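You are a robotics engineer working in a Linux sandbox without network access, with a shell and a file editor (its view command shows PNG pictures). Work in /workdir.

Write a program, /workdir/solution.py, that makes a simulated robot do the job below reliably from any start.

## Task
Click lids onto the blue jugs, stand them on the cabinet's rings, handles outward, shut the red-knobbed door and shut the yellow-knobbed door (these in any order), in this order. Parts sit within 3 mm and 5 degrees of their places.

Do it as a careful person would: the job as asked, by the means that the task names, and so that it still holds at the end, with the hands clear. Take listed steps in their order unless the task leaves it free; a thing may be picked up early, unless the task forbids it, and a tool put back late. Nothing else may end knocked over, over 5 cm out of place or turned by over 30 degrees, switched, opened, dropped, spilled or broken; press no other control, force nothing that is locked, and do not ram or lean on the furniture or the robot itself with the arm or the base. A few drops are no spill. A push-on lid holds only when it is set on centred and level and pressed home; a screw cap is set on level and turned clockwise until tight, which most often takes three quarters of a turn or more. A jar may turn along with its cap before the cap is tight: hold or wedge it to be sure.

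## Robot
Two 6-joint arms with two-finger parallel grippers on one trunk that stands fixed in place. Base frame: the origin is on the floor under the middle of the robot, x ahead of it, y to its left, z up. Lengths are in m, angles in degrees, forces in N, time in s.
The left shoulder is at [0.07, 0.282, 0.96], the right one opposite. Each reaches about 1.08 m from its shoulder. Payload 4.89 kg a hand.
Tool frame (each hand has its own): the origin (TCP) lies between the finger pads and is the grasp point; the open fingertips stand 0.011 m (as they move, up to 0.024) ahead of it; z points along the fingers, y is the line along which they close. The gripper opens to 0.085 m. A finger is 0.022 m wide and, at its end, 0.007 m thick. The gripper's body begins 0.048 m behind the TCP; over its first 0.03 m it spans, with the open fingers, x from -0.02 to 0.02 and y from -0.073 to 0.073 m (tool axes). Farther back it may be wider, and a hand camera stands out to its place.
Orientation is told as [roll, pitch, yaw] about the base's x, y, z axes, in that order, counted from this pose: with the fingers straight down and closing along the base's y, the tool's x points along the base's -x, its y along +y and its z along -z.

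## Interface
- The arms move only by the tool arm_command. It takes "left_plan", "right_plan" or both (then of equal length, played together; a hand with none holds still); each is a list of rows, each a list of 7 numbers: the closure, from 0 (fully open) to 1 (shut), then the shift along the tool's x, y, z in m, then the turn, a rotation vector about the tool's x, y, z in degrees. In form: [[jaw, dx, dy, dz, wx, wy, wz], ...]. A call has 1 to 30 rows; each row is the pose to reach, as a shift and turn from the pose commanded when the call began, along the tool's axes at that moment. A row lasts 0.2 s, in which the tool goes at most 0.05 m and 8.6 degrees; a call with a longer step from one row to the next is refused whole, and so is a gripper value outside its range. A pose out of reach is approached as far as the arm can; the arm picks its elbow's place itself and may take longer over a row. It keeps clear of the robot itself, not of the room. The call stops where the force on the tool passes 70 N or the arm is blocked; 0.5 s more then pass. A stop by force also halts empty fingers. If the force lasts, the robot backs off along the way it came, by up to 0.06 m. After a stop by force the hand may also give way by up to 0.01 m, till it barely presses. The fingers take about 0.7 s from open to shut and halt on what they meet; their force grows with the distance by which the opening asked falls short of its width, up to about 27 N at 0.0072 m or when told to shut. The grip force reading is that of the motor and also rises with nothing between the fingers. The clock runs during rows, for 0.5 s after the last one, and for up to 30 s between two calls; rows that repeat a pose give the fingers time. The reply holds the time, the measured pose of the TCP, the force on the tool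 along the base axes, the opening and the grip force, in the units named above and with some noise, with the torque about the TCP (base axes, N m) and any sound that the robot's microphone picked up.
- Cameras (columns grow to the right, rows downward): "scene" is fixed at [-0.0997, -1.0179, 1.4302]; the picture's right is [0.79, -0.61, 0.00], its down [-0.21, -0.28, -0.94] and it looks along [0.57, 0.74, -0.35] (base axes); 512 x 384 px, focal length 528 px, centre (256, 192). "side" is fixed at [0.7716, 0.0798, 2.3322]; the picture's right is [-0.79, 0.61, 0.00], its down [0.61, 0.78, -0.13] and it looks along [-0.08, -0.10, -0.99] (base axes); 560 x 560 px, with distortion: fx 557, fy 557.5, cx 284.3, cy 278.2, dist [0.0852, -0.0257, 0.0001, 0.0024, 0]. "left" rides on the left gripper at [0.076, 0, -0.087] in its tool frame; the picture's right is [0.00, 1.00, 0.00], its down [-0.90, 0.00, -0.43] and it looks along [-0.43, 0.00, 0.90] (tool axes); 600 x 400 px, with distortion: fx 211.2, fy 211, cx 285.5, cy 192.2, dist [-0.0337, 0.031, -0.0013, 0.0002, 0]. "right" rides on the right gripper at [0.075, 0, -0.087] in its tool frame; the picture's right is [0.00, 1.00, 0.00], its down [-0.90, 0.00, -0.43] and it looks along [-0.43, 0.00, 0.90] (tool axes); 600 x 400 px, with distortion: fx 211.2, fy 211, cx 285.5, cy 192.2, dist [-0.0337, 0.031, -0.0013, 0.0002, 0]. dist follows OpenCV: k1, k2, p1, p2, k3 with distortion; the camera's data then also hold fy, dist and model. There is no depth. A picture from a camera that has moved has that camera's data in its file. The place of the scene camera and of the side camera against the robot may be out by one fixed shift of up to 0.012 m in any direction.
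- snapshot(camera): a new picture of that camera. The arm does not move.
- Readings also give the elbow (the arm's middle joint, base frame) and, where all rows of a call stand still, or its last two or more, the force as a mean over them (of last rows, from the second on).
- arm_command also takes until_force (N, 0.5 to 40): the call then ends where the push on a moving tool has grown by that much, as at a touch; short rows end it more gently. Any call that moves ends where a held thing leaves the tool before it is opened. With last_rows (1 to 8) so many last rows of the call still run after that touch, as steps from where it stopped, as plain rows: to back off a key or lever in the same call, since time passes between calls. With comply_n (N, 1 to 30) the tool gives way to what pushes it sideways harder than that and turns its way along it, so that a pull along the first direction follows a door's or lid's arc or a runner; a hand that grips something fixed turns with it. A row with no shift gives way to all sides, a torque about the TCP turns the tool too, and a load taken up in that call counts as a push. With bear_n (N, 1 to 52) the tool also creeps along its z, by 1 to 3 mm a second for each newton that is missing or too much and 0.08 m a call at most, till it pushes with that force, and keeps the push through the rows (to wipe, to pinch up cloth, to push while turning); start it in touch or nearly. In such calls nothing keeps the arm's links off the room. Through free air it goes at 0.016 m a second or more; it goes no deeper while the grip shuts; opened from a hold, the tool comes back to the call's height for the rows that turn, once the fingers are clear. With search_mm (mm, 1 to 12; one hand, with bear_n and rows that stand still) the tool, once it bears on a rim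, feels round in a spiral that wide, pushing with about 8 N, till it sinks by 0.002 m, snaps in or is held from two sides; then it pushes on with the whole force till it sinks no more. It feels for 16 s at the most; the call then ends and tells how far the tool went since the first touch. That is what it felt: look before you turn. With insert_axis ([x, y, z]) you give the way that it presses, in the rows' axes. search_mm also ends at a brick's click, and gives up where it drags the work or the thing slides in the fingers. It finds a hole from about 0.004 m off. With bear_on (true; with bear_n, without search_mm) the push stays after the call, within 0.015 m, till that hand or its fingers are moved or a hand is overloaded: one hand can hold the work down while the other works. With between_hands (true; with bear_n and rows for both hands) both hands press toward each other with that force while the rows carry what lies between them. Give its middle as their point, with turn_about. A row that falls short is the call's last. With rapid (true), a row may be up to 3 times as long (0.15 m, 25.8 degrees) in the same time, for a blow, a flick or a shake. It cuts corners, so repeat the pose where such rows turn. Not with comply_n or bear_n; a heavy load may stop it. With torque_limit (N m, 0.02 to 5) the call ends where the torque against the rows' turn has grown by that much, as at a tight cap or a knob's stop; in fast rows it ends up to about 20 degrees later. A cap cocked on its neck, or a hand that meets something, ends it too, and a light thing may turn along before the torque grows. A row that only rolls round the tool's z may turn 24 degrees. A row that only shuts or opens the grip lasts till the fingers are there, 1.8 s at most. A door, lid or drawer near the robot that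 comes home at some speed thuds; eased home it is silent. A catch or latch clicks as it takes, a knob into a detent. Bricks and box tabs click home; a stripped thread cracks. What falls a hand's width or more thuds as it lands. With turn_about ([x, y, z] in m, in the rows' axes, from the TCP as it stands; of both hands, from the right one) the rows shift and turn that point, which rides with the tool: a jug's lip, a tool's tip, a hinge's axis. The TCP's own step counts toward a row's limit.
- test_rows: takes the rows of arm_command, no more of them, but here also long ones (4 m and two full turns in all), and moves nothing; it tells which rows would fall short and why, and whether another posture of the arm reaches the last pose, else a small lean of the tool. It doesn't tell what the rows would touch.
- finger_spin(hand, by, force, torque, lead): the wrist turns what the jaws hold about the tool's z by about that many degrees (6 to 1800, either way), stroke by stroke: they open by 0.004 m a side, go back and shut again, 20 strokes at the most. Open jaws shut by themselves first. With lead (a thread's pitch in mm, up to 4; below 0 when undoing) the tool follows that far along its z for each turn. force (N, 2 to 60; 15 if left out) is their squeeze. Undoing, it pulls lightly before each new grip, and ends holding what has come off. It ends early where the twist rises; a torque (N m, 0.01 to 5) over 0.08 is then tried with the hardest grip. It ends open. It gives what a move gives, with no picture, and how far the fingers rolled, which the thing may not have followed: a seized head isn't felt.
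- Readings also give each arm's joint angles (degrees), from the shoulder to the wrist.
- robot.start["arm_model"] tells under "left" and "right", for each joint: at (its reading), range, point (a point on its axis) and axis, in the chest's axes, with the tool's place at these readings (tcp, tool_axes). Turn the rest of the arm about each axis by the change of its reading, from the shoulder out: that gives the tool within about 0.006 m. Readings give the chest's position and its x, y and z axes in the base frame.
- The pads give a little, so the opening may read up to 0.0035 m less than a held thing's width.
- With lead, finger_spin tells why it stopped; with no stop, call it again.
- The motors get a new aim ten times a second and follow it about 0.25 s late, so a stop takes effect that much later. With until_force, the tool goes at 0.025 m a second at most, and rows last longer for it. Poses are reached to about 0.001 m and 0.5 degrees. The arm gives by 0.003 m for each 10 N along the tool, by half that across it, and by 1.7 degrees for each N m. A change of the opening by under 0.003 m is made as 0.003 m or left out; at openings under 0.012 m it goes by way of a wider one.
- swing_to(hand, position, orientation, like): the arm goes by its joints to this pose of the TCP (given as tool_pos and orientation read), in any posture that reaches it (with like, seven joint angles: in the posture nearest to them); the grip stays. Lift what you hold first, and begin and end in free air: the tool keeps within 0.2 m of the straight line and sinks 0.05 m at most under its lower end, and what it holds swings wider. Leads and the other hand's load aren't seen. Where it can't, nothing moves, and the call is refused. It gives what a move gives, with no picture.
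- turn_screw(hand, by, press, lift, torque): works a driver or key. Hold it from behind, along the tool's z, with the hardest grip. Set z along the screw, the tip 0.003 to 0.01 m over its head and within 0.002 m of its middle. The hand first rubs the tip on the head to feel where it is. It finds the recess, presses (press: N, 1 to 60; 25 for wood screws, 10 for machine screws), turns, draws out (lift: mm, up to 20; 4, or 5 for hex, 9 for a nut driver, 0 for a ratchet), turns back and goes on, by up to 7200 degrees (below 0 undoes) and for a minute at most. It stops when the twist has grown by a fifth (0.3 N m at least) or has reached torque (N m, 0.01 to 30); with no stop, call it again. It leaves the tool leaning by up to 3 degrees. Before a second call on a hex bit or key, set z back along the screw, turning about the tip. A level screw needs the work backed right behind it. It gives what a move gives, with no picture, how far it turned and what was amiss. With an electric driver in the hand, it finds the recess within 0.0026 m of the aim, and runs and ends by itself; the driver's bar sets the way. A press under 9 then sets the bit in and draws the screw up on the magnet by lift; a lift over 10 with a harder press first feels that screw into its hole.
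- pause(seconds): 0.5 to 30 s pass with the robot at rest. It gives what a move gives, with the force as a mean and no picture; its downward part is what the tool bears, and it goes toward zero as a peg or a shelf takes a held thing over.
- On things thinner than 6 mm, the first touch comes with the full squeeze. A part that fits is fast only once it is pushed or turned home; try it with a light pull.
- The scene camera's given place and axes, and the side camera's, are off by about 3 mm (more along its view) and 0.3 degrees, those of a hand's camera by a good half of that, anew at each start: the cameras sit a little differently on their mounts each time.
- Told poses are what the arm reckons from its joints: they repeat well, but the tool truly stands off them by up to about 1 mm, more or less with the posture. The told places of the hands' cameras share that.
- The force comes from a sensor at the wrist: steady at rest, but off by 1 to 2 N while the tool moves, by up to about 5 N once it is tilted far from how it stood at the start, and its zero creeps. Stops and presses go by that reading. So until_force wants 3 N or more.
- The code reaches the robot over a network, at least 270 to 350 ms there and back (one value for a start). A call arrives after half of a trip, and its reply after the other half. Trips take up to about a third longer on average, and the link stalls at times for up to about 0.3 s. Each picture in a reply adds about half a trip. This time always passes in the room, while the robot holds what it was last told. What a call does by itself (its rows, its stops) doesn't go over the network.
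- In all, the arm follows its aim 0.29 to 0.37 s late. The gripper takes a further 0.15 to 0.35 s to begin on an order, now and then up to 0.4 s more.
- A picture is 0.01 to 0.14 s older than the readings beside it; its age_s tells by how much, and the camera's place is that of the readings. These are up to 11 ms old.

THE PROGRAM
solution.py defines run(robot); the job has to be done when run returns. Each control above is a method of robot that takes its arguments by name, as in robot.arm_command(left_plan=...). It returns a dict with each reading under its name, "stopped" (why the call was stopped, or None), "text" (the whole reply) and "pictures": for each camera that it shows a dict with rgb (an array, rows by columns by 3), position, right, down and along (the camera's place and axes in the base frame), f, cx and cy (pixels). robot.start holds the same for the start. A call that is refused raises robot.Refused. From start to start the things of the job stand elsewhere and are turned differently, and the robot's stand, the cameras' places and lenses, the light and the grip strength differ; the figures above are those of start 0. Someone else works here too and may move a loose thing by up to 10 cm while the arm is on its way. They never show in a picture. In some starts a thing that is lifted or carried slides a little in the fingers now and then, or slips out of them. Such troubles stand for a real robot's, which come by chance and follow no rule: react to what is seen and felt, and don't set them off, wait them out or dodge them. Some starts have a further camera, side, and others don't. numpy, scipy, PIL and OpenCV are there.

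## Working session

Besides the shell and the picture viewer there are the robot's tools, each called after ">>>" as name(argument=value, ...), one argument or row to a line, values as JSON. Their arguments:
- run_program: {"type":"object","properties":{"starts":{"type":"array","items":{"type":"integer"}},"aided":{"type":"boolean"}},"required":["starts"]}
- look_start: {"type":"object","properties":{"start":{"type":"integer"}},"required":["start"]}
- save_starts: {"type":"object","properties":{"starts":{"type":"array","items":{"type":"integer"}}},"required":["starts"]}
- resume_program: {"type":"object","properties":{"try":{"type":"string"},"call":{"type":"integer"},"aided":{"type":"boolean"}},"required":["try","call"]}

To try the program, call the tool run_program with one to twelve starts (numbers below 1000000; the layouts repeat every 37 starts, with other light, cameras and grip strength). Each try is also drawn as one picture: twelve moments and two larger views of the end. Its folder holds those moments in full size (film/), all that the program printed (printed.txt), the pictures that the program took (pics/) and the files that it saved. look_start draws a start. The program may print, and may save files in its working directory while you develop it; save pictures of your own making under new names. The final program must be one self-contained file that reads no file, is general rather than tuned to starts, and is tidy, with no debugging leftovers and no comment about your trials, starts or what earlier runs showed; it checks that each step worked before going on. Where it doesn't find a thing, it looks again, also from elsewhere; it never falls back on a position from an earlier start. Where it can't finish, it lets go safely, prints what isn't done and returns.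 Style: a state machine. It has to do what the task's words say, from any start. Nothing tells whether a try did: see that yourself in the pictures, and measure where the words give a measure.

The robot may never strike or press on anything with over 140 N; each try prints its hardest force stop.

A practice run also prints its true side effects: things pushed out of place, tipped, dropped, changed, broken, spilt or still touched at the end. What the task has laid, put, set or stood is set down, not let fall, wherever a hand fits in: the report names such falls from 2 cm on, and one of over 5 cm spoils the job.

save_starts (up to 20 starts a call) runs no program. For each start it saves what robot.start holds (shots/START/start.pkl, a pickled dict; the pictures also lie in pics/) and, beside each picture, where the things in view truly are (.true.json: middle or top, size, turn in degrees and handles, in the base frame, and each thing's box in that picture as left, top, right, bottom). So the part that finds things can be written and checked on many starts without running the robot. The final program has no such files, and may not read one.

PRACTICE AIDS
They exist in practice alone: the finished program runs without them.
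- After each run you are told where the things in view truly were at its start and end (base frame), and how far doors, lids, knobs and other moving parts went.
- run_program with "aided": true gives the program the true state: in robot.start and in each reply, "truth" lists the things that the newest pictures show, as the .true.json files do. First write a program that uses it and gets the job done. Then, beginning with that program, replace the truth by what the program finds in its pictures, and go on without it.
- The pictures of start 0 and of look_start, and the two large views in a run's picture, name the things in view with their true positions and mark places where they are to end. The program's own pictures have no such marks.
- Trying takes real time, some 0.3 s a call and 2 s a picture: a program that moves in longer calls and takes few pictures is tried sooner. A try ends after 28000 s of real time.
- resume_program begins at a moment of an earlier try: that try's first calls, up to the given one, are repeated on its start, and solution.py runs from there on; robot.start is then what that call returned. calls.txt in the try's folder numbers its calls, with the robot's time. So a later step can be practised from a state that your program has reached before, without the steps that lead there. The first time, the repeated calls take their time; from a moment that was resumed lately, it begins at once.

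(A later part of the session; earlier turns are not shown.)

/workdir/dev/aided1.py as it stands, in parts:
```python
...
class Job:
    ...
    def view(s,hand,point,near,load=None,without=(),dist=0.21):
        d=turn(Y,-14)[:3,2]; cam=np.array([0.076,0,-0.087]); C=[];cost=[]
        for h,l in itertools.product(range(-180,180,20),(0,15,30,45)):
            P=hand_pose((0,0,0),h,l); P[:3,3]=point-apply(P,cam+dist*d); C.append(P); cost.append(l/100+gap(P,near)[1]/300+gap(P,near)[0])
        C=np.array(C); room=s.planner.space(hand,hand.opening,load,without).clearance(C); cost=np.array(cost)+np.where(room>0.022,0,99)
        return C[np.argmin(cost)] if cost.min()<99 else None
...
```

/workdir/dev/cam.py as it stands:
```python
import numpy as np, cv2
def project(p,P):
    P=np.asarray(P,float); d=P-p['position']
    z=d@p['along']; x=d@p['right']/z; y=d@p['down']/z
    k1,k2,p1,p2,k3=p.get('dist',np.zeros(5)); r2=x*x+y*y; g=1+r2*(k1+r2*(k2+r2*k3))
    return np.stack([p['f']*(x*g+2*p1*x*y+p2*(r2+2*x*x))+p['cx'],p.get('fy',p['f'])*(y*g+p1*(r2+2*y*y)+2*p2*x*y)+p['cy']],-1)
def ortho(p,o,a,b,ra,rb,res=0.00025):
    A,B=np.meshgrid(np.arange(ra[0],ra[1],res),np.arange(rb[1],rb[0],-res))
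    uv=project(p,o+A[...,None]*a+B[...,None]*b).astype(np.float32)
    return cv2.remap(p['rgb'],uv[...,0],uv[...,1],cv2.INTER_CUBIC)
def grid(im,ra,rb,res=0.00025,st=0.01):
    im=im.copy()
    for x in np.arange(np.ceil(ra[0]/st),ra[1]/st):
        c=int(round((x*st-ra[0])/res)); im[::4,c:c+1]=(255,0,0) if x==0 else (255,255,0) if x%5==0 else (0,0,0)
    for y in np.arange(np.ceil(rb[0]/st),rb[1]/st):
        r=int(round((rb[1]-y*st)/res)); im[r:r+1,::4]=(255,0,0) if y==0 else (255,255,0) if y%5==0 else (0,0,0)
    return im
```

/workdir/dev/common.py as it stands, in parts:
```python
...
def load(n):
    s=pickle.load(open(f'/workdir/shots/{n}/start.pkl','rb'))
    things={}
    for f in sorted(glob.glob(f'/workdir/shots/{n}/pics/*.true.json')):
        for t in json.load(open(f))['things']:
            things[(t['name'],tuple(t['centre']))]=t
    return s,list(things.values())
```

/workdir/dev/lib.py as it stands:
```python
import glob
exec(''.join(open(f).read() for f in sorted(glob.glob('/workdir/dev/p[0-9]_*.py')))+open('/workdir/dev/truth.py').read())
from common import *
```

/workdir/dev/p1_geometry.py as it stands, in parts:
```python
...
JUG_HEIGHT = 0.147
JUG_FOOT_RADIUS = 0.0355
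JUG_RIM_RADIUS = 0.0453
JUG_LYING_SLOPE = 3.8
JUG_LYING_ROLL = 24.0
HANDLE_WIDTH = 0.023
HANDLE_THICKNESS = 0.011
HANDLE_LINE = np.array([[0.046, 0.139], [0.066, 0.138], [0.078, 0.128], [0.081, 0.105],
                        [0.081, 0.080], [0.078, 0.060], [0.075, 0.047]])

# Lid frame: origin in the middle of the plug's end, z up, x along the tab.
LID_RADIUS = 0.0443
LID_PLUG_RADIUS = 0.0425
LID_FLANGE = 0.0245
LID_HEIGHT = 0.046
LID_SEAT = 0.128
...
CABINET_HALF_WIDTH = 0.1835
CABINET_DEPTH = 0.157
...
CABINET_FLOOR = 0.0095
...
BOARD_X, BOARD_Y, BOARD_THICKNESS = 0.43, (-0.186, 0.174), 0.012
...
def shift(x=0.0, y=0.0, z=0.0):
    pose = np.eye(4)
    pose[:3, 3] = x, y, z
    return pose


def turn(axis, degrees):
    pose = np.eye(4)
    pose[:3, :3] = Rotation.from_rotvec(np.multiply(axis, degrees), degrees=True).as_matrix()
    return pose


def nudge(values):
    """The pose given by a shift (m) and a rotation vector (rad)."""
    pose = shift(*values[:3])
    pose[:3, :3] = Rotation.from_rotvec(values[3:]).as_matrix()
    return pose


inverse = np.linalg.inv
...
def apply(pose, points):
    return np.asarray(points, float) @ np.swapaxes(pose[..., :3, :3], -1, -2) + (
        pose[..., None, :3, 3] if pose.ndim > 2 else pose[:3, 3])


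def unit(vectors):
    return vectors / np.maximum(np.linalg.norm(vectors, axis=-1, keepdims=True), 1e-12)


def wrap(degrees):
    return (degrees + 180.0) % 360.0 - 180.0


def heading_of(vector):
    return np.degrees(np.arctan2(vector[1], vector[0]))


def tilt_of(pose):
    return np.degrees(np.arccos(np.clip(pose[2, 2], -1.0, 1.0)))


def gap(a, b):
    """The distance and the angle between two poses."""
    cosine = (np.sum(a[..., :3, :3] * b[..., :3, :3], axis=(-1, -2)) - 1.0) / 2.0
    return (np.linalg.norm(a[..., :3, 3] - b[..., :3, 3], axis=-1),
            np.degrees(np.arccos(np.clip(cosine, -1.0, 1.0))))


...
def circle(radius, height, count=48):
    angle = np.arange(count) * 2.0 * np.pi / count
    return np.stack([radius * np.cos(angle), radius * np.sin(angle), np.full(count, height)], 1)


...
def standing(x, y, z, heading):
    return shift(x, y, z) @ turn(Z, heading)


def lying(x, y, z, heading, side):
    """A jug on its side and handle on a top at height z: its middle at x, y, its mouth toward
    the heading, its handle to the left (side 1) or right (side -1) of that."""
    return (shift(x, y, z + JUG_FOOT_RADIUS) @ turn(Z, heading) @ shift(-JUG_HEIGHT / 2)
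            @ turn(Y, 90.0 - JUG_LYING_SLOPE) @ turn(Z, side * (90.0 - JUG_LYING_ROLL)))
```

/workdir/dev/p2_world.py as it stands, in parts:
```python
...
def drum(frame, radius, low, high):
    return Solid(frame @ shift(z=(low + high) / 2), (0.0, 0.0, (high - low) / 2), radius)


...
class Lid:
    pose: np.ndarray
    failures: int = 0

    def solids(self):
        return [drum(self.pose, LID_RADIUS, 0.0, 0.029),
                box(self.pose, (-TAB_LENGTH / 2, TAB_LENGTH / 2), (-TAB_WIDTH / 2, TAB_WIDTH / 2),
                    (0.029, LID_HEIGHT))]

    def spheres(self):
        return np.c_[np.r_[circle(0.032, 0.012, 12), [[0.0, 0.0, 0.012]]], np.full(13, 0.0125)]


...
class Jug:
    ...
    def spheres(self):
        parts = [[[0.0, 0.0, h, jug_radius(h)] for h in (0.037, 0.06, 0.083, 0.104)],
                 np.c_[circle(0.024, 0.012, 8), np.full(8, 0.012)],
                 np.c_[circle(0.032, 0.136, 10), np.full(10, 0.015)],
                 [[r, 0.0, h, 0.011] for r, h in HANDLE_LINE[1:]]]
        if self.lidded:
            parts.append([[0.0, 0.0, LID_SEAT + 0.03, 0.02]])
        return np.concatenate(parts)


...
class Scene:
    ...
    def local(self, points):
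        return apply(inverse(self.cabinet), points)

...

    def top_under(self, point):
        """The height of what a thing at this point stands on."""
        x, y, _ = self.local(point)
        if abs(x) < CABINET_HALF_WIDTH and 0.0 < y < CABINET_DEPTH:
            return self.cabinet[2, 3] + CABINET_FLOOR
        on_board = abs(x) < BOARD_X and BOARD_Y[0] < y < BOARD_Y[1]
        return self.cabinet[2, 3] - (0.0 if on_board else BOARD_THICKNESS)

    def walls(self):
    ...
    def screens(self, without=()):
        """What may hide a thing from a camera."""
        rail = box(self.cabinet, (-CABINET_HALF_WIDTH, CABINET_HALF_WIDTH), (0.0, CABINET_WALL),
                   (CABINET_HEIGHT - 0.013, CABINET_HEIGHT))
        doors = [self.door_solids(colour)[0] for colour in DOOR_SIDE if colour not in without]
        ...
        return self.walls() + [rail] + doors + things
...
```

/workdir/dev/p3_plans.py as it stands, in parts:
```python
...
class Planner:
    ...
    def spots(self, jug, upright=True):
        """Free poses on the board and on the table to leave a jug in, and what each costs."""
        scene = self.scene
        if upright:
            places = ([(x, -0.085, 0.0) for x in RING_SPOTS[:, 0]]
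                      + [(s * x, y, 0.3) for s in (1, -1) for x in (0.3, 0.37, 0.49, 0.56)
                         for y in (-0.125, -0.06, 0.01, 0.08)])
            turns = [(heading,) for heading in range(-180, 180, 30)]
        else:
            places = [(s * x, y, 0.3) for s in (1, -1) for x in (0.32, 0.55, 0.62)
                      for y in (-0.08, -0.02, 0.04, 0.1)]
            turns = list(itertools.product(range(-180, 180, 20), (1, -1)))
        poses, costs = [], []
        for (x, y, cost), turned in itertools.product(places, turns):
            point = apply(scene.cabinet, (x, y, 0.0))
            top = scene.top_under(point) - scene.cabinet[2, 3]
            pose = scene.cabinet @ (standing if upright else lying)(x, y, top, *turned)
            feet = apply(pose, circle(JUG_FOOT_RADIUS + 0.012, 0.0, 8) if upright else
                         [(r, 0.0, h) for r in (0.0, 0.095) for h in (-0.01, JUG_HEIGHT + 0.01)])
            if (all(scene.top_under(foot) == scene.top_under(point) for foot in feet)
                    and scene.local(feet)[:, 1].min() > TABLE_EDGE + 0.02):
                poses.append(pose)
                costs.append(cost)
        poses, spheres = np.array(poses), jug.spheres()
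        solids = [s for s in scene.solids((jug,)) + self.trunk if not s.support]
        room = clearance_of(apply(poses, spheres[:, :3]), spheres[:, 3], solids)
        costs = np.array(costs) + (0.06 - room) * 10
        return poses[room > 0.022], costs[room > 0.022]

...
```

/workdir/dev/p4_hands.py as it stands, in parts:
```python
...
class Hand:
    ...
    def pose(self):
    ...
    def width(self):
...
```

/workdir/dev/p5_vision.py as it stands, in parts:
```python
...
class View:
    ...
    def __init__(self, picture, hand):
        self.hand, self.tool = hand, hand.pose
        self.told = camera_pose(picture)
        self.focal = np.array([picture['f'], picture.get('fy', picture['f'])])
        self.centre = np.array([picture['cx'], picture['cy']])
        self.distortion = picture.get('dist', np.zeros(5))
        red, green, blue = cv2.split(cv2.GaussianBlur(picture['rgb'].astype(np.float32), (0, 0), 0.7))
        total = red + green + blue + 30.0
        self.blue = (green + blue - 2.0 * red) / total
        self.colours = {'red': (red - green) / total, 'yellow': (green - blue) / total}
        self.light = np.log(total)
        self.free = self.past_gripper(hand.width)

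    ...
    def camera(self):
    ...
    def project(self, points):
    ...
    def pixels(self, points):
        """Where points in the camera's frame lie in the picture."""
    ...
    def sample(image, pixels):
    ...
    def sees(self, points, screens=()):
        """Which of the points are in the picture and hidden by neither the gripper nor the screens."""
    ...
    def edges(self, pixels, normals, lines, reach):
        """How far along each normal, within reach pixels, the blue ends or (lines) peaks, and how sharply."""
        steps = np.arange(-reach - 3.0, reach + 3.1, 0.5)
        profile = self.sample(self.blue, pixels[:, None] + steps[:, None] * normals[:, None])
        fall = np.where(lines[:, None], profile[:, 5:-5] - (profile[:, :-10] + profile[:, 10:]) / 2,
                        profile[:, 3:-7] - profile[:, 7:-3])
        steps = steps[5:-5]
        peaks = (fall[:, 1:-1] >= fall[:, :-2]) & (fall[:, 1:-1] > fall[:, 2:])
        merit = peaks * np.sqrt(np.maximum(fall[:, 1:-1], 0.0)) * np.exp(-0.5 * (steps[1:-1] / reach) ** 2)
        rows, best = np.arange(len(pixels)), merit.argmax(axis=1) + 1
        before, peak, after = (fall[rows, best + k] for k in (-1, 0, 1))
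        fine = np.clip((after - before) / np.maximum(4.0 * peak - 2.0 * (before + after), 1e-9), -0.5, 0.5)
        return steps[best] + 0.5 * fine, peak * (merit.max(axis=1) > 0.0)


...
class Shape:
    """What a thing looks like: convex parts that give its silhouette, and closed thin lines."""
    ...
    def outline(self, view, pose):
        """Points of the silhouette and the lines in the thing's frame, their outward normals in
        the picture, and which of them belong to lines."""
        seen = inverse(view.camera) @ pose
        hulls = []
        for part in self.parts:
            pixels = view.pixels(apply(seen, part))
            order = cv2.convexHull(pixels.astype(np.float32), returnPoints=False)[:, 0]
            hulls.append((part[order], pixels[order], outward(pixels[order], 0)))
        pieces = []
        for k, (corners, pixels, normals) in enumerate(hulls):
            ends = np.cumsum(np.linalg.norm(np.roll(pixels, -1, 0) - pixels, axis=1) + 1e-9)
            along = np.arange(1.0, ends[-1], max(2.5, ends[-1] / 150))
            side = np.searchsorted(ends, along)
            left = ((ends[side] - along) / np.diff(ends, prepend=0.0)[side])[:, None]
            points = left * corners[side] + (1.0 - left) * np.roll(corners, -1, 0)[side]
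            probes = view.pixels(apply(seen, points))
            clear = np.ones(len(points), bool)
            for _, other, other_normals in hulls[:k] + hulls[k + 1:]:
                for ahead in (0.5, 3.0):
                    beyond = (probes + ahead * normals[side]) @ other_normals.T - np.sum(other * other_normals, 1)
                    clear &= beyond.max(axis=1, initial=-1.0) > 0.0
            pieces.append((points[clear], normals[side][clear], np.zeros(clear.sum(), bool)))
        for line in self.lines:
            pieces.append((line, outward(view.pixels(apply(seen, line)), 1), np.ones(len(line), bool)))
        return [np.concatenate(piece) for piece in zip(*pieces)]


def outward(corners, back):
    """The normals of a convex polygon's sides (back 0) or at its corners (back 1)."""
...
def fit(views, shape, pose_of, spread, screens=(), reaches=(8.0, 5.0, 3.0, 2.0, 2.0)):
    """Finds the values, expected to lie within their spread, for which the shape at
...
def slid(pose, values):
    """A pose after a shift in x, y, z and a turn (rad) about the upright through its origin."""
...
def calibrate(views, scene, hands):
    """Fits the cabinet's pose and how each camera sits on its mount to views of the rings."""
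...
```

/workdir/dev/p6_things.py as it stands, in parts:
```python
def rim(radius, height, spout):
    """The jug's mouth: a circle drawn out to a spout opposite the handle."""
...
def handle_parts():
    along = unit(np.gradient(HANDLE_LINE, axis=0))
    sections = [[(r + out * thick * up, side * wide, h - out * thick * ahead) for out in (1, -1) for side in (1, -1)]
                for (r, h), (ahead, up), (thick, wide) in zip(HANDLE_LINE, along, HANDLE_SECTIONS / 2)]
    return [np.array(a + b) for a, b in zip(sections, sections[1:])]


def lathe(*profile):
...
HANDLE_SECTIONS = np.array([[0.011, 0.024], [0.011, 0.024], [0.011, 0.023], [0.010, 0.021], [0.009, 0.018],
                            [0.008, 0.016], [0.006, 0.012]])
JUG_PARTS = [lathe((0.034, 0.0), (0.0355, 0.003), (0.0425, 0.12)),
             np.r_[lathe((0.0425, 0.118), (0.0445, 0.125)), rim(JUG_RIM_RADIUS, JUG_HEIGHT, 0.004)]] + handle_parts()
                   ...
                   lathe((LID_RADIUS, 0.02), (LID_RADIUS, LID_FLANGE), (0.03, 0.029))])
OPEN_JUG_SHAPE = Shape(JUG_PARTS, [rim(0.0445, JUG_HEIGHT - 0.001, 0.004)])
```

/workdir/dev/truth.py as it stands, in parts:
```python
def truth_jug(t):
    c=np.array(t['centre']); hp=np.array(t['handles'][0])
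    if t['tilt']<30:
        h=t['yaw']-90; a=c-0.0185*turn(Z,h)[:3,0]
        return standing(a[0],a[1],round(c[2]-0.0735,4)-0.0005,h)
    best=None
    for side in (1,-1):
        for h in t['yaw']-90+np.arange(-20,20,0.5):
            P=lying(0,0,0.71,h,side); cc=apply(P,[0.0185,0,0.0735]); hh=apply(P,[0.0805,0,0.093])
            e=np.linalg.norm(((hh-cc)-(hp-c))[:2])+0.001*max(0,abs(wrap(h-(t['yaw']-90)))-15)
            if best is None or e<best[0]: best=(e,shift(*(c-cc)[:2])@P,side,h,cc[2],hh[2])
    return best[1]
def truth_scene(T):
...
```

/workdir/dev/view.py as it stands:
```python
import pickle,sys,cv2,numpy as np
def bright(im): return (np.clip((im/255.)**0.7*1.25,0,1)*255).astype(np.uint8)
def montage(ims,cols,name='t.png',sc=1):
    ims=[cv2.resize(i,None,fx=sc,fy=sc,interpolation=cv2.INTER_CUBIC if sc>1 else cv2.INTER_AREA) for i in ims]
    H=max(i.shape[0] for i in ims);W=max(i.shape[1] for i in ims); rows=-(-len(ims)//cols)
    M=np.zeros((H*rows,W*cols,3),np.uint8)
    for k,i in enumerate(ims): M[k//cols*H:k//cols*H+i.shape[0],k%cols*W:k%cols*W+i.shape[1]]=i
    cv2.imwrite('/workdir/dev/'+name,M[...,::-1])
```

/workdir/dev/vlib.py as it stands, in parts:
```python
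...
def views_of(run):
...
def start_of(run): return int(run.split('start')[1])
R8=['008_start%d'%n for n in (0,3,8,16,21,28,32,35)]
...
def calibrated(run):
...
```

```bash
cd /workdir/dev; cat > q2.py <<'E'
from vlib import *
def resid(v,shape,pose,screens):
    p,n,l=shape.outline(v,pose); s=v.sees(apply(pose,p),screens); p,n,l=p[s],n[s],l[s]; w=apply(pose,p)
    o,st=v.edges(v.project(w),n,l,3.0); mm=np.linalg.norm(w-v.camera[:3,3],axis=1)/211*1000
    return np.c_[p*1000,o,mm,st,l]
def chan(v,mode):
    r,g,b=cv2.split(cv2.GaussianBlur(v.rgb.astype(np.float32),(0,0),0.7)); t=r+g+b+30
    if mode[0]: t=cv2.GaussianBlur(t,(0,0),mode[0])
    return ((g+b-2*r) if mode[1]==0 else (b-r)*1.4)/t
for mode in [(0,0),(2,0),(5,0),(0,1),(5,1)]:
    rows=[];errs=[];lrows=[];lerr=[];cab=[]
    for run in R8:
        V,H=views_of(run); s,T=load(start_of(run)); S=truth_scene(T); S2=Scene(S.cabinet.copy(),dict(S.doors))
        for v in V: v.blue=chan(v,mode)
        calibrate([v for v in V if v.tag in('calib','first','survey')],S2,list(H.values())); cab.append((inverse(S.cabinet)@S2.cabinet)[:3,3]*1000)
        for j in S.jugs:
            W=[v for v in V if v.tag in('jugtop','jugside') and np.linalg.norm(v.project(j.middle)-(285,140))<60]
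            if not W or not j.upright: continue
            f=fit(W,OPEN_JUG_SHAPE,lambda x,_:slid(j.pose,x),(0.005,0.005,0.002,0.1),S.screens((j,)))
            errs.append(np.r_[f.values[:3]*1000,np.degrees(f.values[3]),f.support])
            for v in W: rows.append(resid(v,OPEN_JUG_SHAPE,f.pose,S.screens((j,))))
        for l in S.lids:
            for v in V:
                if v.tag in('calib','survey') and np.linalg.norm(v.camera[:3,3]-l.pose[:3,3])<0.36:
                    f=fit([v],LID_SHAPE,lambda x,_:slid(l.pose,x),(0.005,0.005,1e-5,1e-5),S.screens((l,)))
                    if f.count>60: lerr.append(np.r_[f.values[:2]*1000,f.support]); lrows.append(resid(v,LID_SHAPE,f.pose,S.screens((l,))))
    R=np.concatenate(rows); R=R[R[:,5]>0.03]; r=np.hypot(R[:,0],R[:,1]); h=R[:,2]; line=R[:,6]>0; L=np.concatenate(lrows)
    st=lambda x:'%.2f+-%.2f'%(np.median(x),1.48*np.median(abs(x-np.median(x))))
    print(mode,'foot',st(R[(h<4),3]),'body',st(R[(h>4)&(h<115)&(r<50),3]),'handle',st(R[r>50,3]),'line',st(R[line,3]),'rimedge',st(R[~line&(h>146),3]),'lid plug',st(L[L[:,2]<1,3]),'flange',st(L[L[:,2]>19,3]))
    print('    jug',np.mean(errs,0),np.std(errs,0),'lid',np.mean(lerr,0),np.std(lerr,0),'cab',np.mean(cab,0),np.std(cab,0))
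E
python3 q2.py
```

```text
(0, 0) foot 0.99+-0.82 body 0.50+-1.26 handle -0.39+-1.03 line -0.24+-0.53 rimedge 0.54+-0.56 lid plug -0.06+-0.40 flange -0.02+-0.57
    jug [-0.41 -0.32 -0.22 -0.33  0.6 ] [0.69 0.99 0.9  1.54 0.05] lid [-0.43  0.22  0.81] [0.96 1.31 0.06] cab [ 0.07  0.69 -0.23] [0.57 0.79 0.97]
(2, 0) foot 1.16+-0.69 body 0.39+-1.19 handle -0.42+-1.00 line -0.24+-0.47 rimedge 0.45+-0.45 lid plug -0.07+-0.39 flange -0.01+-0.49
    jug [-0.38 -0.37  0.21 -0.27  0.62] [0.62 0.89 0.79 1.61 0.05] lid [-0.41  0.15  0.84] [0.99 1.28 0.05] cab [ 0.06  0.71 -0.25] [0.56 0.77 1.05]
(5, 0) foot 1.19+-0.66 body 0.25+-1.08 handle -0.39+-0.98 line -0.23+-0.46 rimedge 0.45+-0.41 lid plug -0.06+-0.34 flange -0.02+-0.40
    jug [-0.37 -0.37  0.26 -0.2   0.63] [0.62 0.89 0.81 1.65 0.05] lid [-0.53  0.01  0.85] [0.97 1.16 0.04] cab [ 0.05  0.69 -0.32] [0.57 0.76 1.06]
(0, 1) foot 1.03+-0.85 body 0.52+-1.26 handle -0.39+-1.02 line -0.24+-0.54 rimedge 0.53+-0.57 lid plug -0.06+-0.40 flange 0.00+-0.57
    jug [-0.39 -0.33 -0.15 -0.32  0.6 ] [0.71 1.   0.9  1.54 0.05] lid [-0.47  0.22  0.81] [0.94 1.29 0.07] cab [ 0.06  0.69 -0.19] [0.56 0.8  0.92]
(5, 1) foot 1.19+-0.65 body 0.32+-1.03 handle -0.41+-0.97 line -0.21+-0.45 rimedge 0.45+-0.43 lid plug -0.05+-0.33 flange 0.01+-0.39
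    jug [-0.37 -0.36  0.38 -0.17  0.63] [0.63 0.89 0.77 1.66 0.05] lid [-0.52  0.02  0.85] [0.95 1.16 0.04] cab [ 0.04  0.69 -0.19] [0.57 0.78 1.  ]
```

```bash
cd /workdir/dev; python3 - <<'E'
s=open('p5_vision.py').read()
s=s.replace('''        self.colours =''','''        self.crisp = (green + blue - 2.0 * red) / cv2.GaussianBlur(total, (0, 0), 5.0)
        self.colours =''')
s=s.replace("profile = self.sample(self.blue, pixels[:, None] + steps[:, None] * normals[:, None])","profile = self.sample(self.blue if reach > 2.0 else self.crisp,\n                              pixels[:, None] + steps[:, None] * normals[:, None])")
s=s.replace('''            pieces.append((points[clear], normals''','''            for line in lines:
                clear &= np.linalg.norm(probes[:, None] - line, axis=2).min(axis=1) > 3.0
            pieces.append((points[clear], normals''')
s=s.replace('''        pieces = []
''','''        lines = [view.pixels(apply(seen, line)) for line in self.lines]
        pieces = [(line, outward(pixels, 1), np.ones(len(line), bool)) for line, pixels in zip(self.lines, lines)]
''')
s=s.replace('''        for line in self.lines:
            pieces.append((line, outward(view.pixels(apply(seen, line)), 1), np.ones(len(line), bool)))
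''','')
open('p5_vision.py','w').write(s)
s=open('p6_things.py').read()
a=s.index('    sections = [['); b=s.index('    return [np.array(a + b)')
s=s[:a]+'''    corners = [(out * a, side * b) for a, b in ((1.0, 0.6), (0.45, 1.0)) for out in (1, -1) for side in (1, -1)]
    sections = [[(r + out * thick * up, side * wide, h - out * thick * ahead) for out, side in corners]
                for (r, h), (ahead, up), (thick, wide) in zip(HANDLE_LINE, along, HANDLE_SECTIONS / 2)]
'''+s[b:]
s=s.replace("rim(0.0445, JUG_HEIGHT - 0.001, 0.004)","rim(0.0443, JUG_HEIGHT - 0.001, 0.004)").replace("(0.034, 0.0), (0.0355, 0.003), (0.0425, 0.12)","(0.0356, 0.0), (0.0362, 0.003), (0.0427, 0.12)")
open('p6_things.py','w').write(s)
E
cat > q3.py <<'E'
# least squares on the handle's shape, over all close views of jugs
from vlib import *
import lib
data=[]
for run in R8:
    V,H,S,S2=calibrated(run)
    for j in S.jugs:
        W=[v for v in V if v.tag in('jugtop','jugside') and np.linalg.norm(v.project(j.middle)-(285,140))<70]
        if not W or (start_of(run)==32 and S.local(j.middle)[1]>0 and not j.upright): continue
        data.append([W,j.pose,j.upright,S.screens((j,)),j.pose])
V,H=views_of('006_start13')
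for i in (18,19,21,22,43,44,46,47,59,60,62,75,76,78): data.append([[V[i]],V[i].d['thing'][1],False,[],None])
def shape(x):
    lib.HANDLE_LINE=x[:14].reshape(7,2); lib.HANDLE_SECTIONS=x[14:28].reshape(7,2)
    return Shape([lathe((x[28],0),(x[29],0.003),(x[30],0.12)),np.r_[lathe((x[30],0.118),(x[31],0.125)),rim(x[32],JUG_HEIGHT,0.004)]]+lib.handle_parts(),OPEN_JUG_SHAPE.lines)
x=np.r_[HANDLE_LINE.ravel(),HANDLE_SECTIONS.ravel(),0.0356,0.0362,0.0427,0.0445,0.0453]; x0=x.copy()
for it in range(4):
    sh=shape(x); obs=[]; dy=[]; sup=[]
    for d in data:
        f=fit(d[0],sh,(lambda x,_:slid(d[1],x)) if d[2] else (lambda x,_:d[1]@nudge(x)),(0.005,0.005,0.002,0.1) if d[2] else (0.004,)*3+(0.02,0.02,0.05),d[3]); d[1]=f.pose; sup.append(f.support)
        if d[2]: dy.append(np.r_[(f.pose-d[4])[:3,3]*1000,wrap(heading_of(f.pose[:3,0])-heading_of(d[4][:3,0]))])
        for v in d[0]:
            p,n,l=sh.outline(v,f.pose); s=v.sees(apply(f.pose,p),d[3])&~l; p,n,l=p[s],n[s],l[s]; px=v.project(apply(f.pose,p)); o,st=v.edges(px,n,l,2.0); k=st>0.04
            e=(px+o[:,None]*n)[k]; obs.append((v,f.pose,e))
    print(it,np.mean(sup).round(3),np.mean(dy,0),np.std(dy,0))
    def res(x):
        sh=shape(x); out=[]
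        for v,pose,e in obs:
            d=np.full(len(e),1e3)
            for part in sh.parts:
                h=cv2.convexHull(v.project(apply(pose,part)).astype(np.float32))[:,0].astype(float); n=outward(h,0)
                d=np.minimum(d,(e@n.T-np.sum(h*n,1)).max(1))
            out.append(d)
        return np.r_[np.concatenate(out),(x-x0)/0.002]
    x=least_squares(res,x,loss='soft_l1',f_scale=0.7,diff_step=None,x_scale=0.001,max_nfev=4,jac=lambda x:np.transpose([(res(x+d)-r0)/1e-4 for r0 in [res(x)] for d in np.eye(len(x))*1e-4])).x
print((x[:14].reshape(7,2)*1000).round(1).tolist(),(x[14:28].reshape(7,2)*1000).round(1).tolist(),x[28:]*1000)
E
time python3 q3.py
```

```text
0 0.703 [-0.21 -0.36 -0.16 -0.17] [0.73 1.08 0.89 0.64]
1 0.736 [-0.24 -0.34 -0.13 -0.13] [0.73 1.08 0.88 0.45]
2 0.74 [-0.25 -0.32 -0.09 -0.14] [0.69 1.03 0.89 0.42]
3 0.743 [-0.26 -0.3  -0.08 -0.14] [0.66 1.   0.89 0.4 ]
[[46.5, 138.6], [72.0, 135.3], [78.8, 128.0], [81.0, 120.5], [81.5, 81.8], [78.4, 60.3], [76.4, 46.3]] [[9.2, 23.9], [10.1, 22.4], [9.4, 22.4], [9.0, 22.5], [8.2, 18.9], [6.8, 16.2], [6.1, 13.4]] [35.48 36.15 42.89 44.04 46.1 ]
real	0m27.375s
user	0m28.049s
sys	0m0.788s
```

```bash
cd /workdir/dev; python3 - <<'E'
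s=open('p1_geometry.py').read()
a=s.index('HANDLE_WIDTH ='); b=s.index('# Lid frame')
s=s[:a]+'''HANDLE_WIDTH = 0.023
HANDLE_THICKNESS = 0.009
# Along the handle: the distance from the axis, the height, the thickness and the width.
HANDLE = np.array([[0.0460, 0.1386, 0.0092, 0.0239], [0.0720, 0.1353, 0.0100, 0.0226],
                   [0.0788, 0.1280, 0.0094, 0.0224], [0.0810, 0.1200, 0.0090, 0.0222],
                   [0.0815, 0.1000, 0.0086, 0.0205], [0.0813, 0.0818, 0.0082, 0.0189],
                   [0.0784, 0.0603, 0.0068, 0.0162], [0.0764, 0.0463, 0.0061, 0.0134]])

'''+s[b:]
s=s.replace('''JUG_LYING_SLOPE = 3.8
JUG_LYING_ROLL = 24.0
''','''# The ways it lies: the rise of its axis, and the turn of its handle from straight down.
LYING_WAYS = {'left': (3.8, 66.0), 'right': (3.8, -66.0), 'under': (15.0, 0.0)}
''')
a=s.index('def lying(')
s=s[:a]+'''def lying(x, y, z, heading, way):
    """A jug on its side on a top at height z, its middle over x, y and its mouth toward the heading."""
    rise, roll = LYING_WAYS[way]
    return (shift(x, y, z + JUG_FOOT_RADIUS) @ turn(Z, heading) @ shift(-JUG_HEIGHT / 2)
            @ turn(Y, 90.0 - rise) @ turn(Z, roll))
'''
open('p1_geometry.py','w').write(s)
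s=open('p2_world.py').read()
s=s.replace("for r, h in HANDLE_LINE[1:]","for r, h in HANDLE[1:, :2]")
s=s.replace('''    def top_under(self, point):
        """The height of what a thing at this point stands on."""
        x, y, _ = self.local(point)
        if abs(x) < CABINET_HALF_WIDTH and 0.0 < y < CABINET_DEPTH:
            return self.cabinet[2, 3] + CABINET_FLOOR
        on_board = abs(x) < BOARD_X and BOARD_Y[0] < y < BOARD_Y[1]
        return self.cabinet[2, 3] - (0.0 if on_board else BOARD_THICKNESS)
''','''    def inside(self, points):
        x, y, _ = np.moveaxis(self.local(points), -1, 0)
        return (abs(x) < CABINET_HALF_WIDTH) & (0.0 < y) & (y < CABINET_DEPTH)

    def top_under(self, points):
        """The height of what a thing at each point stands on."""
        x, y, _ = np.moveaxis(self.local(points), -1, 0)
        on_board = (abs(x) < BOARD_X) & (BOARD_Y[0] < y) & (y < BOARD_Y[1])
        return self.cabinet[2, 3] + self.inside(points) * CABINET_FLOOR - ~on_board * BOARD_THICKNESS
''')
open('p2_world.py','w').write(s)
s=open('truth.py').read()
s=s.replace("for side in (1,-1):","for side in LYING_WAYS:").replace("e=np.linalg.norm(((hh-cc)-(hp-c))[:2])","e=np.linalg.norm(((hh-cc)-(hp-c)))")
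open('truth.py','w').write(s)
s=open('p3_plans.py').read()
s=s.replace("itertools.product(range(-180, 180, 20), (1, -1))","itertools.product(range(-180, 180, 20), ('left', 'right'))")
open('p3_plans.py','w').write(s)
E
cat > p6_things.py <<'E'


# --------------------------------------------------------------------------- finding jugs and lids


def lathe(*profile):
    return np.concatenate([circle(radius, height) for radius, height in profile])


def mouth(radius, height):
    """A circle drawn out to a spout opposite the handle."""
    points = circle(1.0, 0.0, 72)
    off_spout = np.degrees(np.arccos(-points[:, 0]))
    return points * (radius + 0.004 * np.maximum(1.0 - off_spout / 30.0, 0.0) ** 1.5)[:, None] + height * Z


def jug_parts():
    along = unit(np.gradient(HANDLE[:, :2], axis=0))
    corners = [(out * a, side * b) for a, b in ((0.5, 0.3), (0.225, 0.5)) for out in (1, -1) for side in (1, -1)]
    sections = [[(r + out * thick * up, side * wide, h - out * thick * ahead) for out, side in corners]
                for (r, h, thick, wide), (ahead, up) in zip(HANDLE, along)]
    return [lathe((JUG_FOOT_RADIUS, 0.0), (0.0362, 0.003), (0.0429, 0.12)),
            np.r_[lathe((0.0429, 0.118), (0.0441, 0.125)), mouth(JUG_RIM_RADIUS, JUG_HEIGHT)],
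            *(np.array(a + b) for a, b in zip(sections, sections[1:]))]


LID_SHAPE = Shape([lathe((LID_PLUG_RADIUS, 0.0), (LID_PLUG_RADIUS, 0.02)),
                   lathe((LID_RADIUS, 0.02), (LID_RADIUS, LID_FLANGE), (0.02, 0.03))])
OPEN_JUG_SHAPE = Shape(jug_parts(), [mouth(0.0443, JUG_HEIGHT - 0.001)])
LIDDED_JUG_SHAPE = Shape(jug_parts() + [LID_SHAPE.parts[1] + LID_SEAT * Z])


def shape_of(thing):
    return LID_SHAPE if isinstance(thing, Lid) else LIDDED_JUG_SHAPE if thing.lidded else OPEN_JUG_SHAPE


def fit_resting(views, thing, screens, spread=0.008, **options):
    """Fits the pose of a thing that stands or lies about where it is thought to."""
    if tilt_of(thing.pose) < 1.0:
        return fit(views, shape_of(thing), lambda values, _: slid(thing.pose, values),
                   (spread, spread, 0.001, 1e-6 if isinstance(thing, Lid) else 0.1), screens, **options)
    middle = shift(*thing.middle)
    centred = inverse(middle) @ thing.pose
    return fit(views, shape_of(thing),
               lambda values, _: middle @ nudge(values[:6]) @ centred @ nudge([0, 0, 0, 0, 0, values[6]]),
               (spread, spread, 0.002, 0.02, 0.02, 0.1, 0.08), screens, **options)


def contrast(views, thing, screens):
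    """How much bluer it is just inside than just outside the silhouette of a supposed thing."""
    falls = [np.zeros(20)]
    for view in views:
        points, normals, _ = Shape(shape_of(thing).parts).outline(view, thing.pose)
        seen = view.sees(apply(thing.pose, points), screens)
        pixels, across = view.project(apply(thing.pose, points[seen])), 3.0 * normals[seen]
        falls.append(view.sample(view.blue, pixels - across) - view.sample(view.blue, pixels + across))
    return np.clip(np.concatenate(falls), -0.1, 0.1).mean()


def blue_spots(views, scene, window, height, templates, count):
    """The places in a window of the cabinet's plan where, at a height over the top, the pairs of
    points of a template lie inside and outside something blue; each with its template's number."""
    step, margin = 0.005, 22
    (left, right), (front, back) = window
    plan = np.mgrid[left - margin * step:right + margin * step:step,
                    front - margin * step:back + margin * step:step, 0:1][..., 0]
    points = apply(scene.cabinet, np.moveaxis(plan, 0, -1))
    points[..., 2] = scene.top_under(points) + height
    screens = Scene(scene.cabinet, scene.doors).screens()
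    maps = np.float32([np.where(view.sees(points, screens), view.sample(view.blue, view.project(points)), np.nan)
                       for view in views])

    def offset(point):
        i, j = np.round(np.divide(point[:2], step)).astype(int) + margin
        return maps[:, i:maps.shape[1] - 2 * margin + i, j:maps.shape[2] - 2 * margin + j]

    votes = []
    for inner, outer in templates:
        total, seen = 0.0, len(inner) / 2
        for a, b in zip(inner, outer):
            fall = np.clip(offset(a) - offset(b), -0.1, 0.1)
            total, seen = total + np.nansum(fall, axis=0), seen + np.isfinite(fall).sum(axis=0)
        votes.append(total / seen)
    best = np.max(votes, axis=0)
    peaks = np.argwhere((best == ndimage.maximum_filter(best, 11)) & (best > 0.025))
    peaks = peaks[np.argsort(-best[tuple(peaks.T)])[:count]]
    return [(points[i + margin, j + margin] - height * Z, np.argmax(votes, axis=0)[i, j]) for i, j in peaks]


def guesses(views, scene, window, count):
    """Groups of supposed things: in each group the ways that one blue spot may be explained."""
    disc = [(circle(0.040, 0.0, 24), circle(0.053, 0.0, 24))]
    for point, _ in blue_spots(views, scene, window, LID_FLANGE, disc, count):
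        yield [Lid(standing(*point, 0.0))]
    for point, _ in blue_spots(views, scene, window, JUG_HEIGHT, disc, count):
        yield [Jug(standing(*point, heading)) for heading in range(0, 360, 15)]
    border = np.array([(x, y, 0.0) for x in (-1.0, -0.5, 0.0, 0.5, 1.0) for y in (-1.0, 0.0, 1.0)
                       if abs(x) == 1.0 or y])
    outer = border * [0.06, 0.06, 0.0] + 0.04 * X * border * (border[:, 1:2] == 0.0)
    headings = range(0, 180, 15)
    oblongs = [[apply(turn(Z, heading), points) for points in (border * [0.06, 0.028, 0.0], outer)]
               for heading in headings]
    for point, k in blue_spots(views, scene, window, 0.04, oblongs, count):
        heading = headings[k] + heading_of(scene.cabinet[:3, 0])
        yield [Jug(lying(*point, heading + back, way)) for back in (0, 180) for way in LYING_WAYS]


def carries_lid(views, jug, screens):
    """Whether a jug's mouth shows the deep blue of a lid."""
    points = apply(jug.pose, circle(0.025, LID_SEAT + 0.02, 12))
    blues = np.concatenate([view.sample(view.blue, view.project(points[view.sees(points, screens)]))
                            for view in views])
    return len(blues) > 0 and np.median(blues) > 0.3


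def find_things(views, scene, window, known=(), count=7):
    """The jugs and lids that the views show in a window of the cabinet's plan, besides the known ones."""
    found = Scene(scene.cabinet, scene.doors, *([t for t in known if isinstance(t, kind)] for kind in (Jug, Lid)))
    screens, fits = found.screens(), []
    for group in guesses(views, scene, window, count):
        near = sorted((view for view in views if view.sees(group[0].middle + circle(0.04, 0.0, 6), screens).mean() > 0.4),
                      key=lambda view: np.linalg.norm(view.camera[:3, 3] - group[0].middle))[:4]
        for thing in sorted(group, key=lambda guess: -contrast(near, guess, screens))[:3]:
            if isinstance(thing, Jug) and carries_lid(near, thing, screens):
                thing.tab = 0.0
            result = fit_resting(near, thing, screens)
            thing.pose = result.pose
            fits.append((result.support * min(1.0, result.count / 80), thing, near))
    things = []
    for support, thing, near in sorted(fits, key=lambda entry: -entry[0]):
        if support > 0.4 and all(np.linalg.norm((thing.middle - other.middle)[:2]) > 0.07 for other in [*known, *things]):
            thing.support = support
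            things.append(thing)
    find_things.fits = fits
    return things
E
python3 - <<'E'
s=open('/workdir/dev/p2_world.py').read()
s=s.replace('''    failures: int = 0

    def solids(self):
        return [drum(self.pose, LID_RADIUS''','''    failures: int = 0

    @property
    def middle(self):
        return apply(self.pose, [0.0, 0.0, LID_FLANGE])

    def solids(self):
        return [drum(self.pose, LID_RADIUS''')
open('/workdir/dev/p2_world.py','w').write(s)
E
cat >> vlib.py <<'E'
def compare(things,S):
    out=[]; T=S.jugs+S.lids; used=set()
    for t in things:
        m=min(T,key=lambda u:np.linalg.norm(u.middle-t.middle)+(type(u)!=type(t))); d=np.linalg.norm(m.middle-t.middle)*1000
        if d<30: used.add(m)
        out.append('%s%s %.2f d%.1f%s'%('FALSE ' if d>=30 else '','L' if isinstance(t,Lid) else ('J' if t.upright else 'lyJ')+'+'*t.lidded,getattr(t,'support',0),d,'' if isinstance(t,Lid) else ' a%.0f'%gap(m.pose,t.pose)[1]))
    return ' | '.join(out)+''.join(' MISSING %s%s'%(type(m).__name__,S.local(m.middle)) for m in T if m not in used)
E
cat > q.py <<'E'
from vlib import *
for run in R8:
    V,H,S,S2=calibrated(run); t=time.time()
    th=find_things([v for v in V if v.tag in('first','calib','survey')],S2,((-0.8,0.8),(-0.2,0.22)))
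    wrong=max([s for s,t_,_ in find_things.fits if min(np.linalg.norm(t_.middle-u.middle) for u in S.jugs+S.lids)>0.02]+[0])
    print(run[9:],'%.0fs'%(time.time()-t),compare(th,S),'wrong %.2f'%wrong)
E
python3 q.py
```

```text
0 7s J 0.87 d2.7 a0 | L 0.80 d1.1 | L 0.78 d0.8 | L 0.76 d1.5 | J 0.67 d1.9 a1 | lyJ 0.53 d3.2 a2 wrong 0.38
3 7s L 0.81 d0.9 | J 0.78 d0.8 a0 | L 0.78 d0.8 | L 0.76 d1.7 | J 0.73 d2.1 a0 MISSING Jug[ 0.43 -0.06  0.07] wrong 0.40
8 7s J 0.86 d2.8 a1 | J 0.77 d1.7 a0 | L 0.76 d1.3 | L 0.74 d1.4 | L 0.73 d1.4 MISSING Jug[ 0.42 -0.06  0.07] wrong 0.36
16 6s L 0.83 d0.9 | L 0.80 d1.2 | J 0.75 d2.1 a0 | L 0.73 d0.5 | lyJ 0.71 d2.8 a2 | J 0.67 d0.9 a0 wrong 0.29
21 7s J 0.83 d0.9 a0 | L 0.82 d0.6 | L 0.82 d1.6 | L 0.77 d1.4 | J 0.75 d2.0 a0 | J 0.64 d0.8 a1 wrong 0.34
28 5s J 0.88 d1.6 a0 | L 0.86 d1.3 | L 0.86 d1.9 | J 0.80 d2.4 a0 | L 0.78 d2.4 | lyJ+ 0.69 d3.4 a1 wrong 0.29
32 7s L 0.83 d1.8 | L 0.75 d1.5 | L 0.73 d1.7 | lyJ 0.65 d2.9 a2 | J 0.60 d2.9 a2 MISSING Jug[-0.55  0.07  0.04] wrong 0.30
35 5s L 0.87 d1.5 | L 0.85 d1.8 | L 0.81 d1.4 | J 0.77 d2.5 a0 | J 0.70 d1.0 a0 | J 0.60 d1.1 a1 wrong 0.25
```

```bash
cd /workdir/dev; cat > q.py <<'E'
from vlib import *
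seen=set()
for n in range(40):
    s,T=load(n); S=truth_scene(T)
    for t in T:
        if 'board' in t['name'] and t['name'] not in seen: print(n,t,S.local(t['centre'])); seen.add(t['name'])
    e=[(S.local(j.pose[:3,3])*1000).round(0) for j in S.jugs if j.upright and (abs(S.local(j.pose[:3,3])[0])>0.40 or not -0.155<S.local(j.pose[:3,3])[1]<0.13)]
    if e: print(n,*e,end='; ')
from cam import *
ims=[]
for run,x in (('008_start16',-1),('008_start3',1),('008_start32',1)):
    V,H,S,S2=calibrated(run)
    v=[v for v in V if v.tag=='survey'][2 if x<0 else 5]
    ra=(-0.55,-0.3) if x<0 else (0.3,0.55)
    ims.append(grid(bright(ortho(v.d['pic'],S.cabinet[:3,3],S.cabinet[:3,0],S.cabinet[:3,1],ra,(-0.22,0.2),0.0005)),ra,(-0.22,0.2),0.0005))
montage(ims,3)
E
python3 q.py
```

```text
1 [414.  -1.   0.]; 2 [405. -64.   0.]; 3 [434. -57.   0.]; 5 {'name': 'pine board', 'centre': [0.739, 0.011, 0.722], 'size': [0.86, 0.36, 0.024], 'yaw': -45.0, 'tilt': 0, 'foot_top_z': [0.71, 0.734], 'box': [269, 138, 456, 479]} [-0.   -0.01  0.  ]
5 [-417. -113.    0.]; 6 [-406.  123.    0.] [411. -30.   0.]; 7 [-408.  122.    0.]; 8 [425. -65.   0.]; 15 [-382. -156.    0.] [422.  -9.   0.]; 16 [-438.   53.    0.]; 17 [-423. -122.    0.]; 20 [-412.   91.    0.]; 22 [-407. -127.    0.]; 23 [-410. -105.    0.]; 24 [-410.   86.    0.]; 25 [-414.   83.    0.] [-405. -103.    0.]; 26 [-428.  -73.    0.]; 27 [-406. -124.    0.]; 28 [-343. -158.    0.]; 29 [-418.  -78.    0.]; 30 [404. -98.   0.]; 31 [-422.   92.    0.] [413.   5.   0.]; 35 [-433. -150.    0.]; 36 [-402.   20.    0.] [-408. -155.    0.]; 38 [414.  -1.   0.]; 39 [405. -64.   0.]; 
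```

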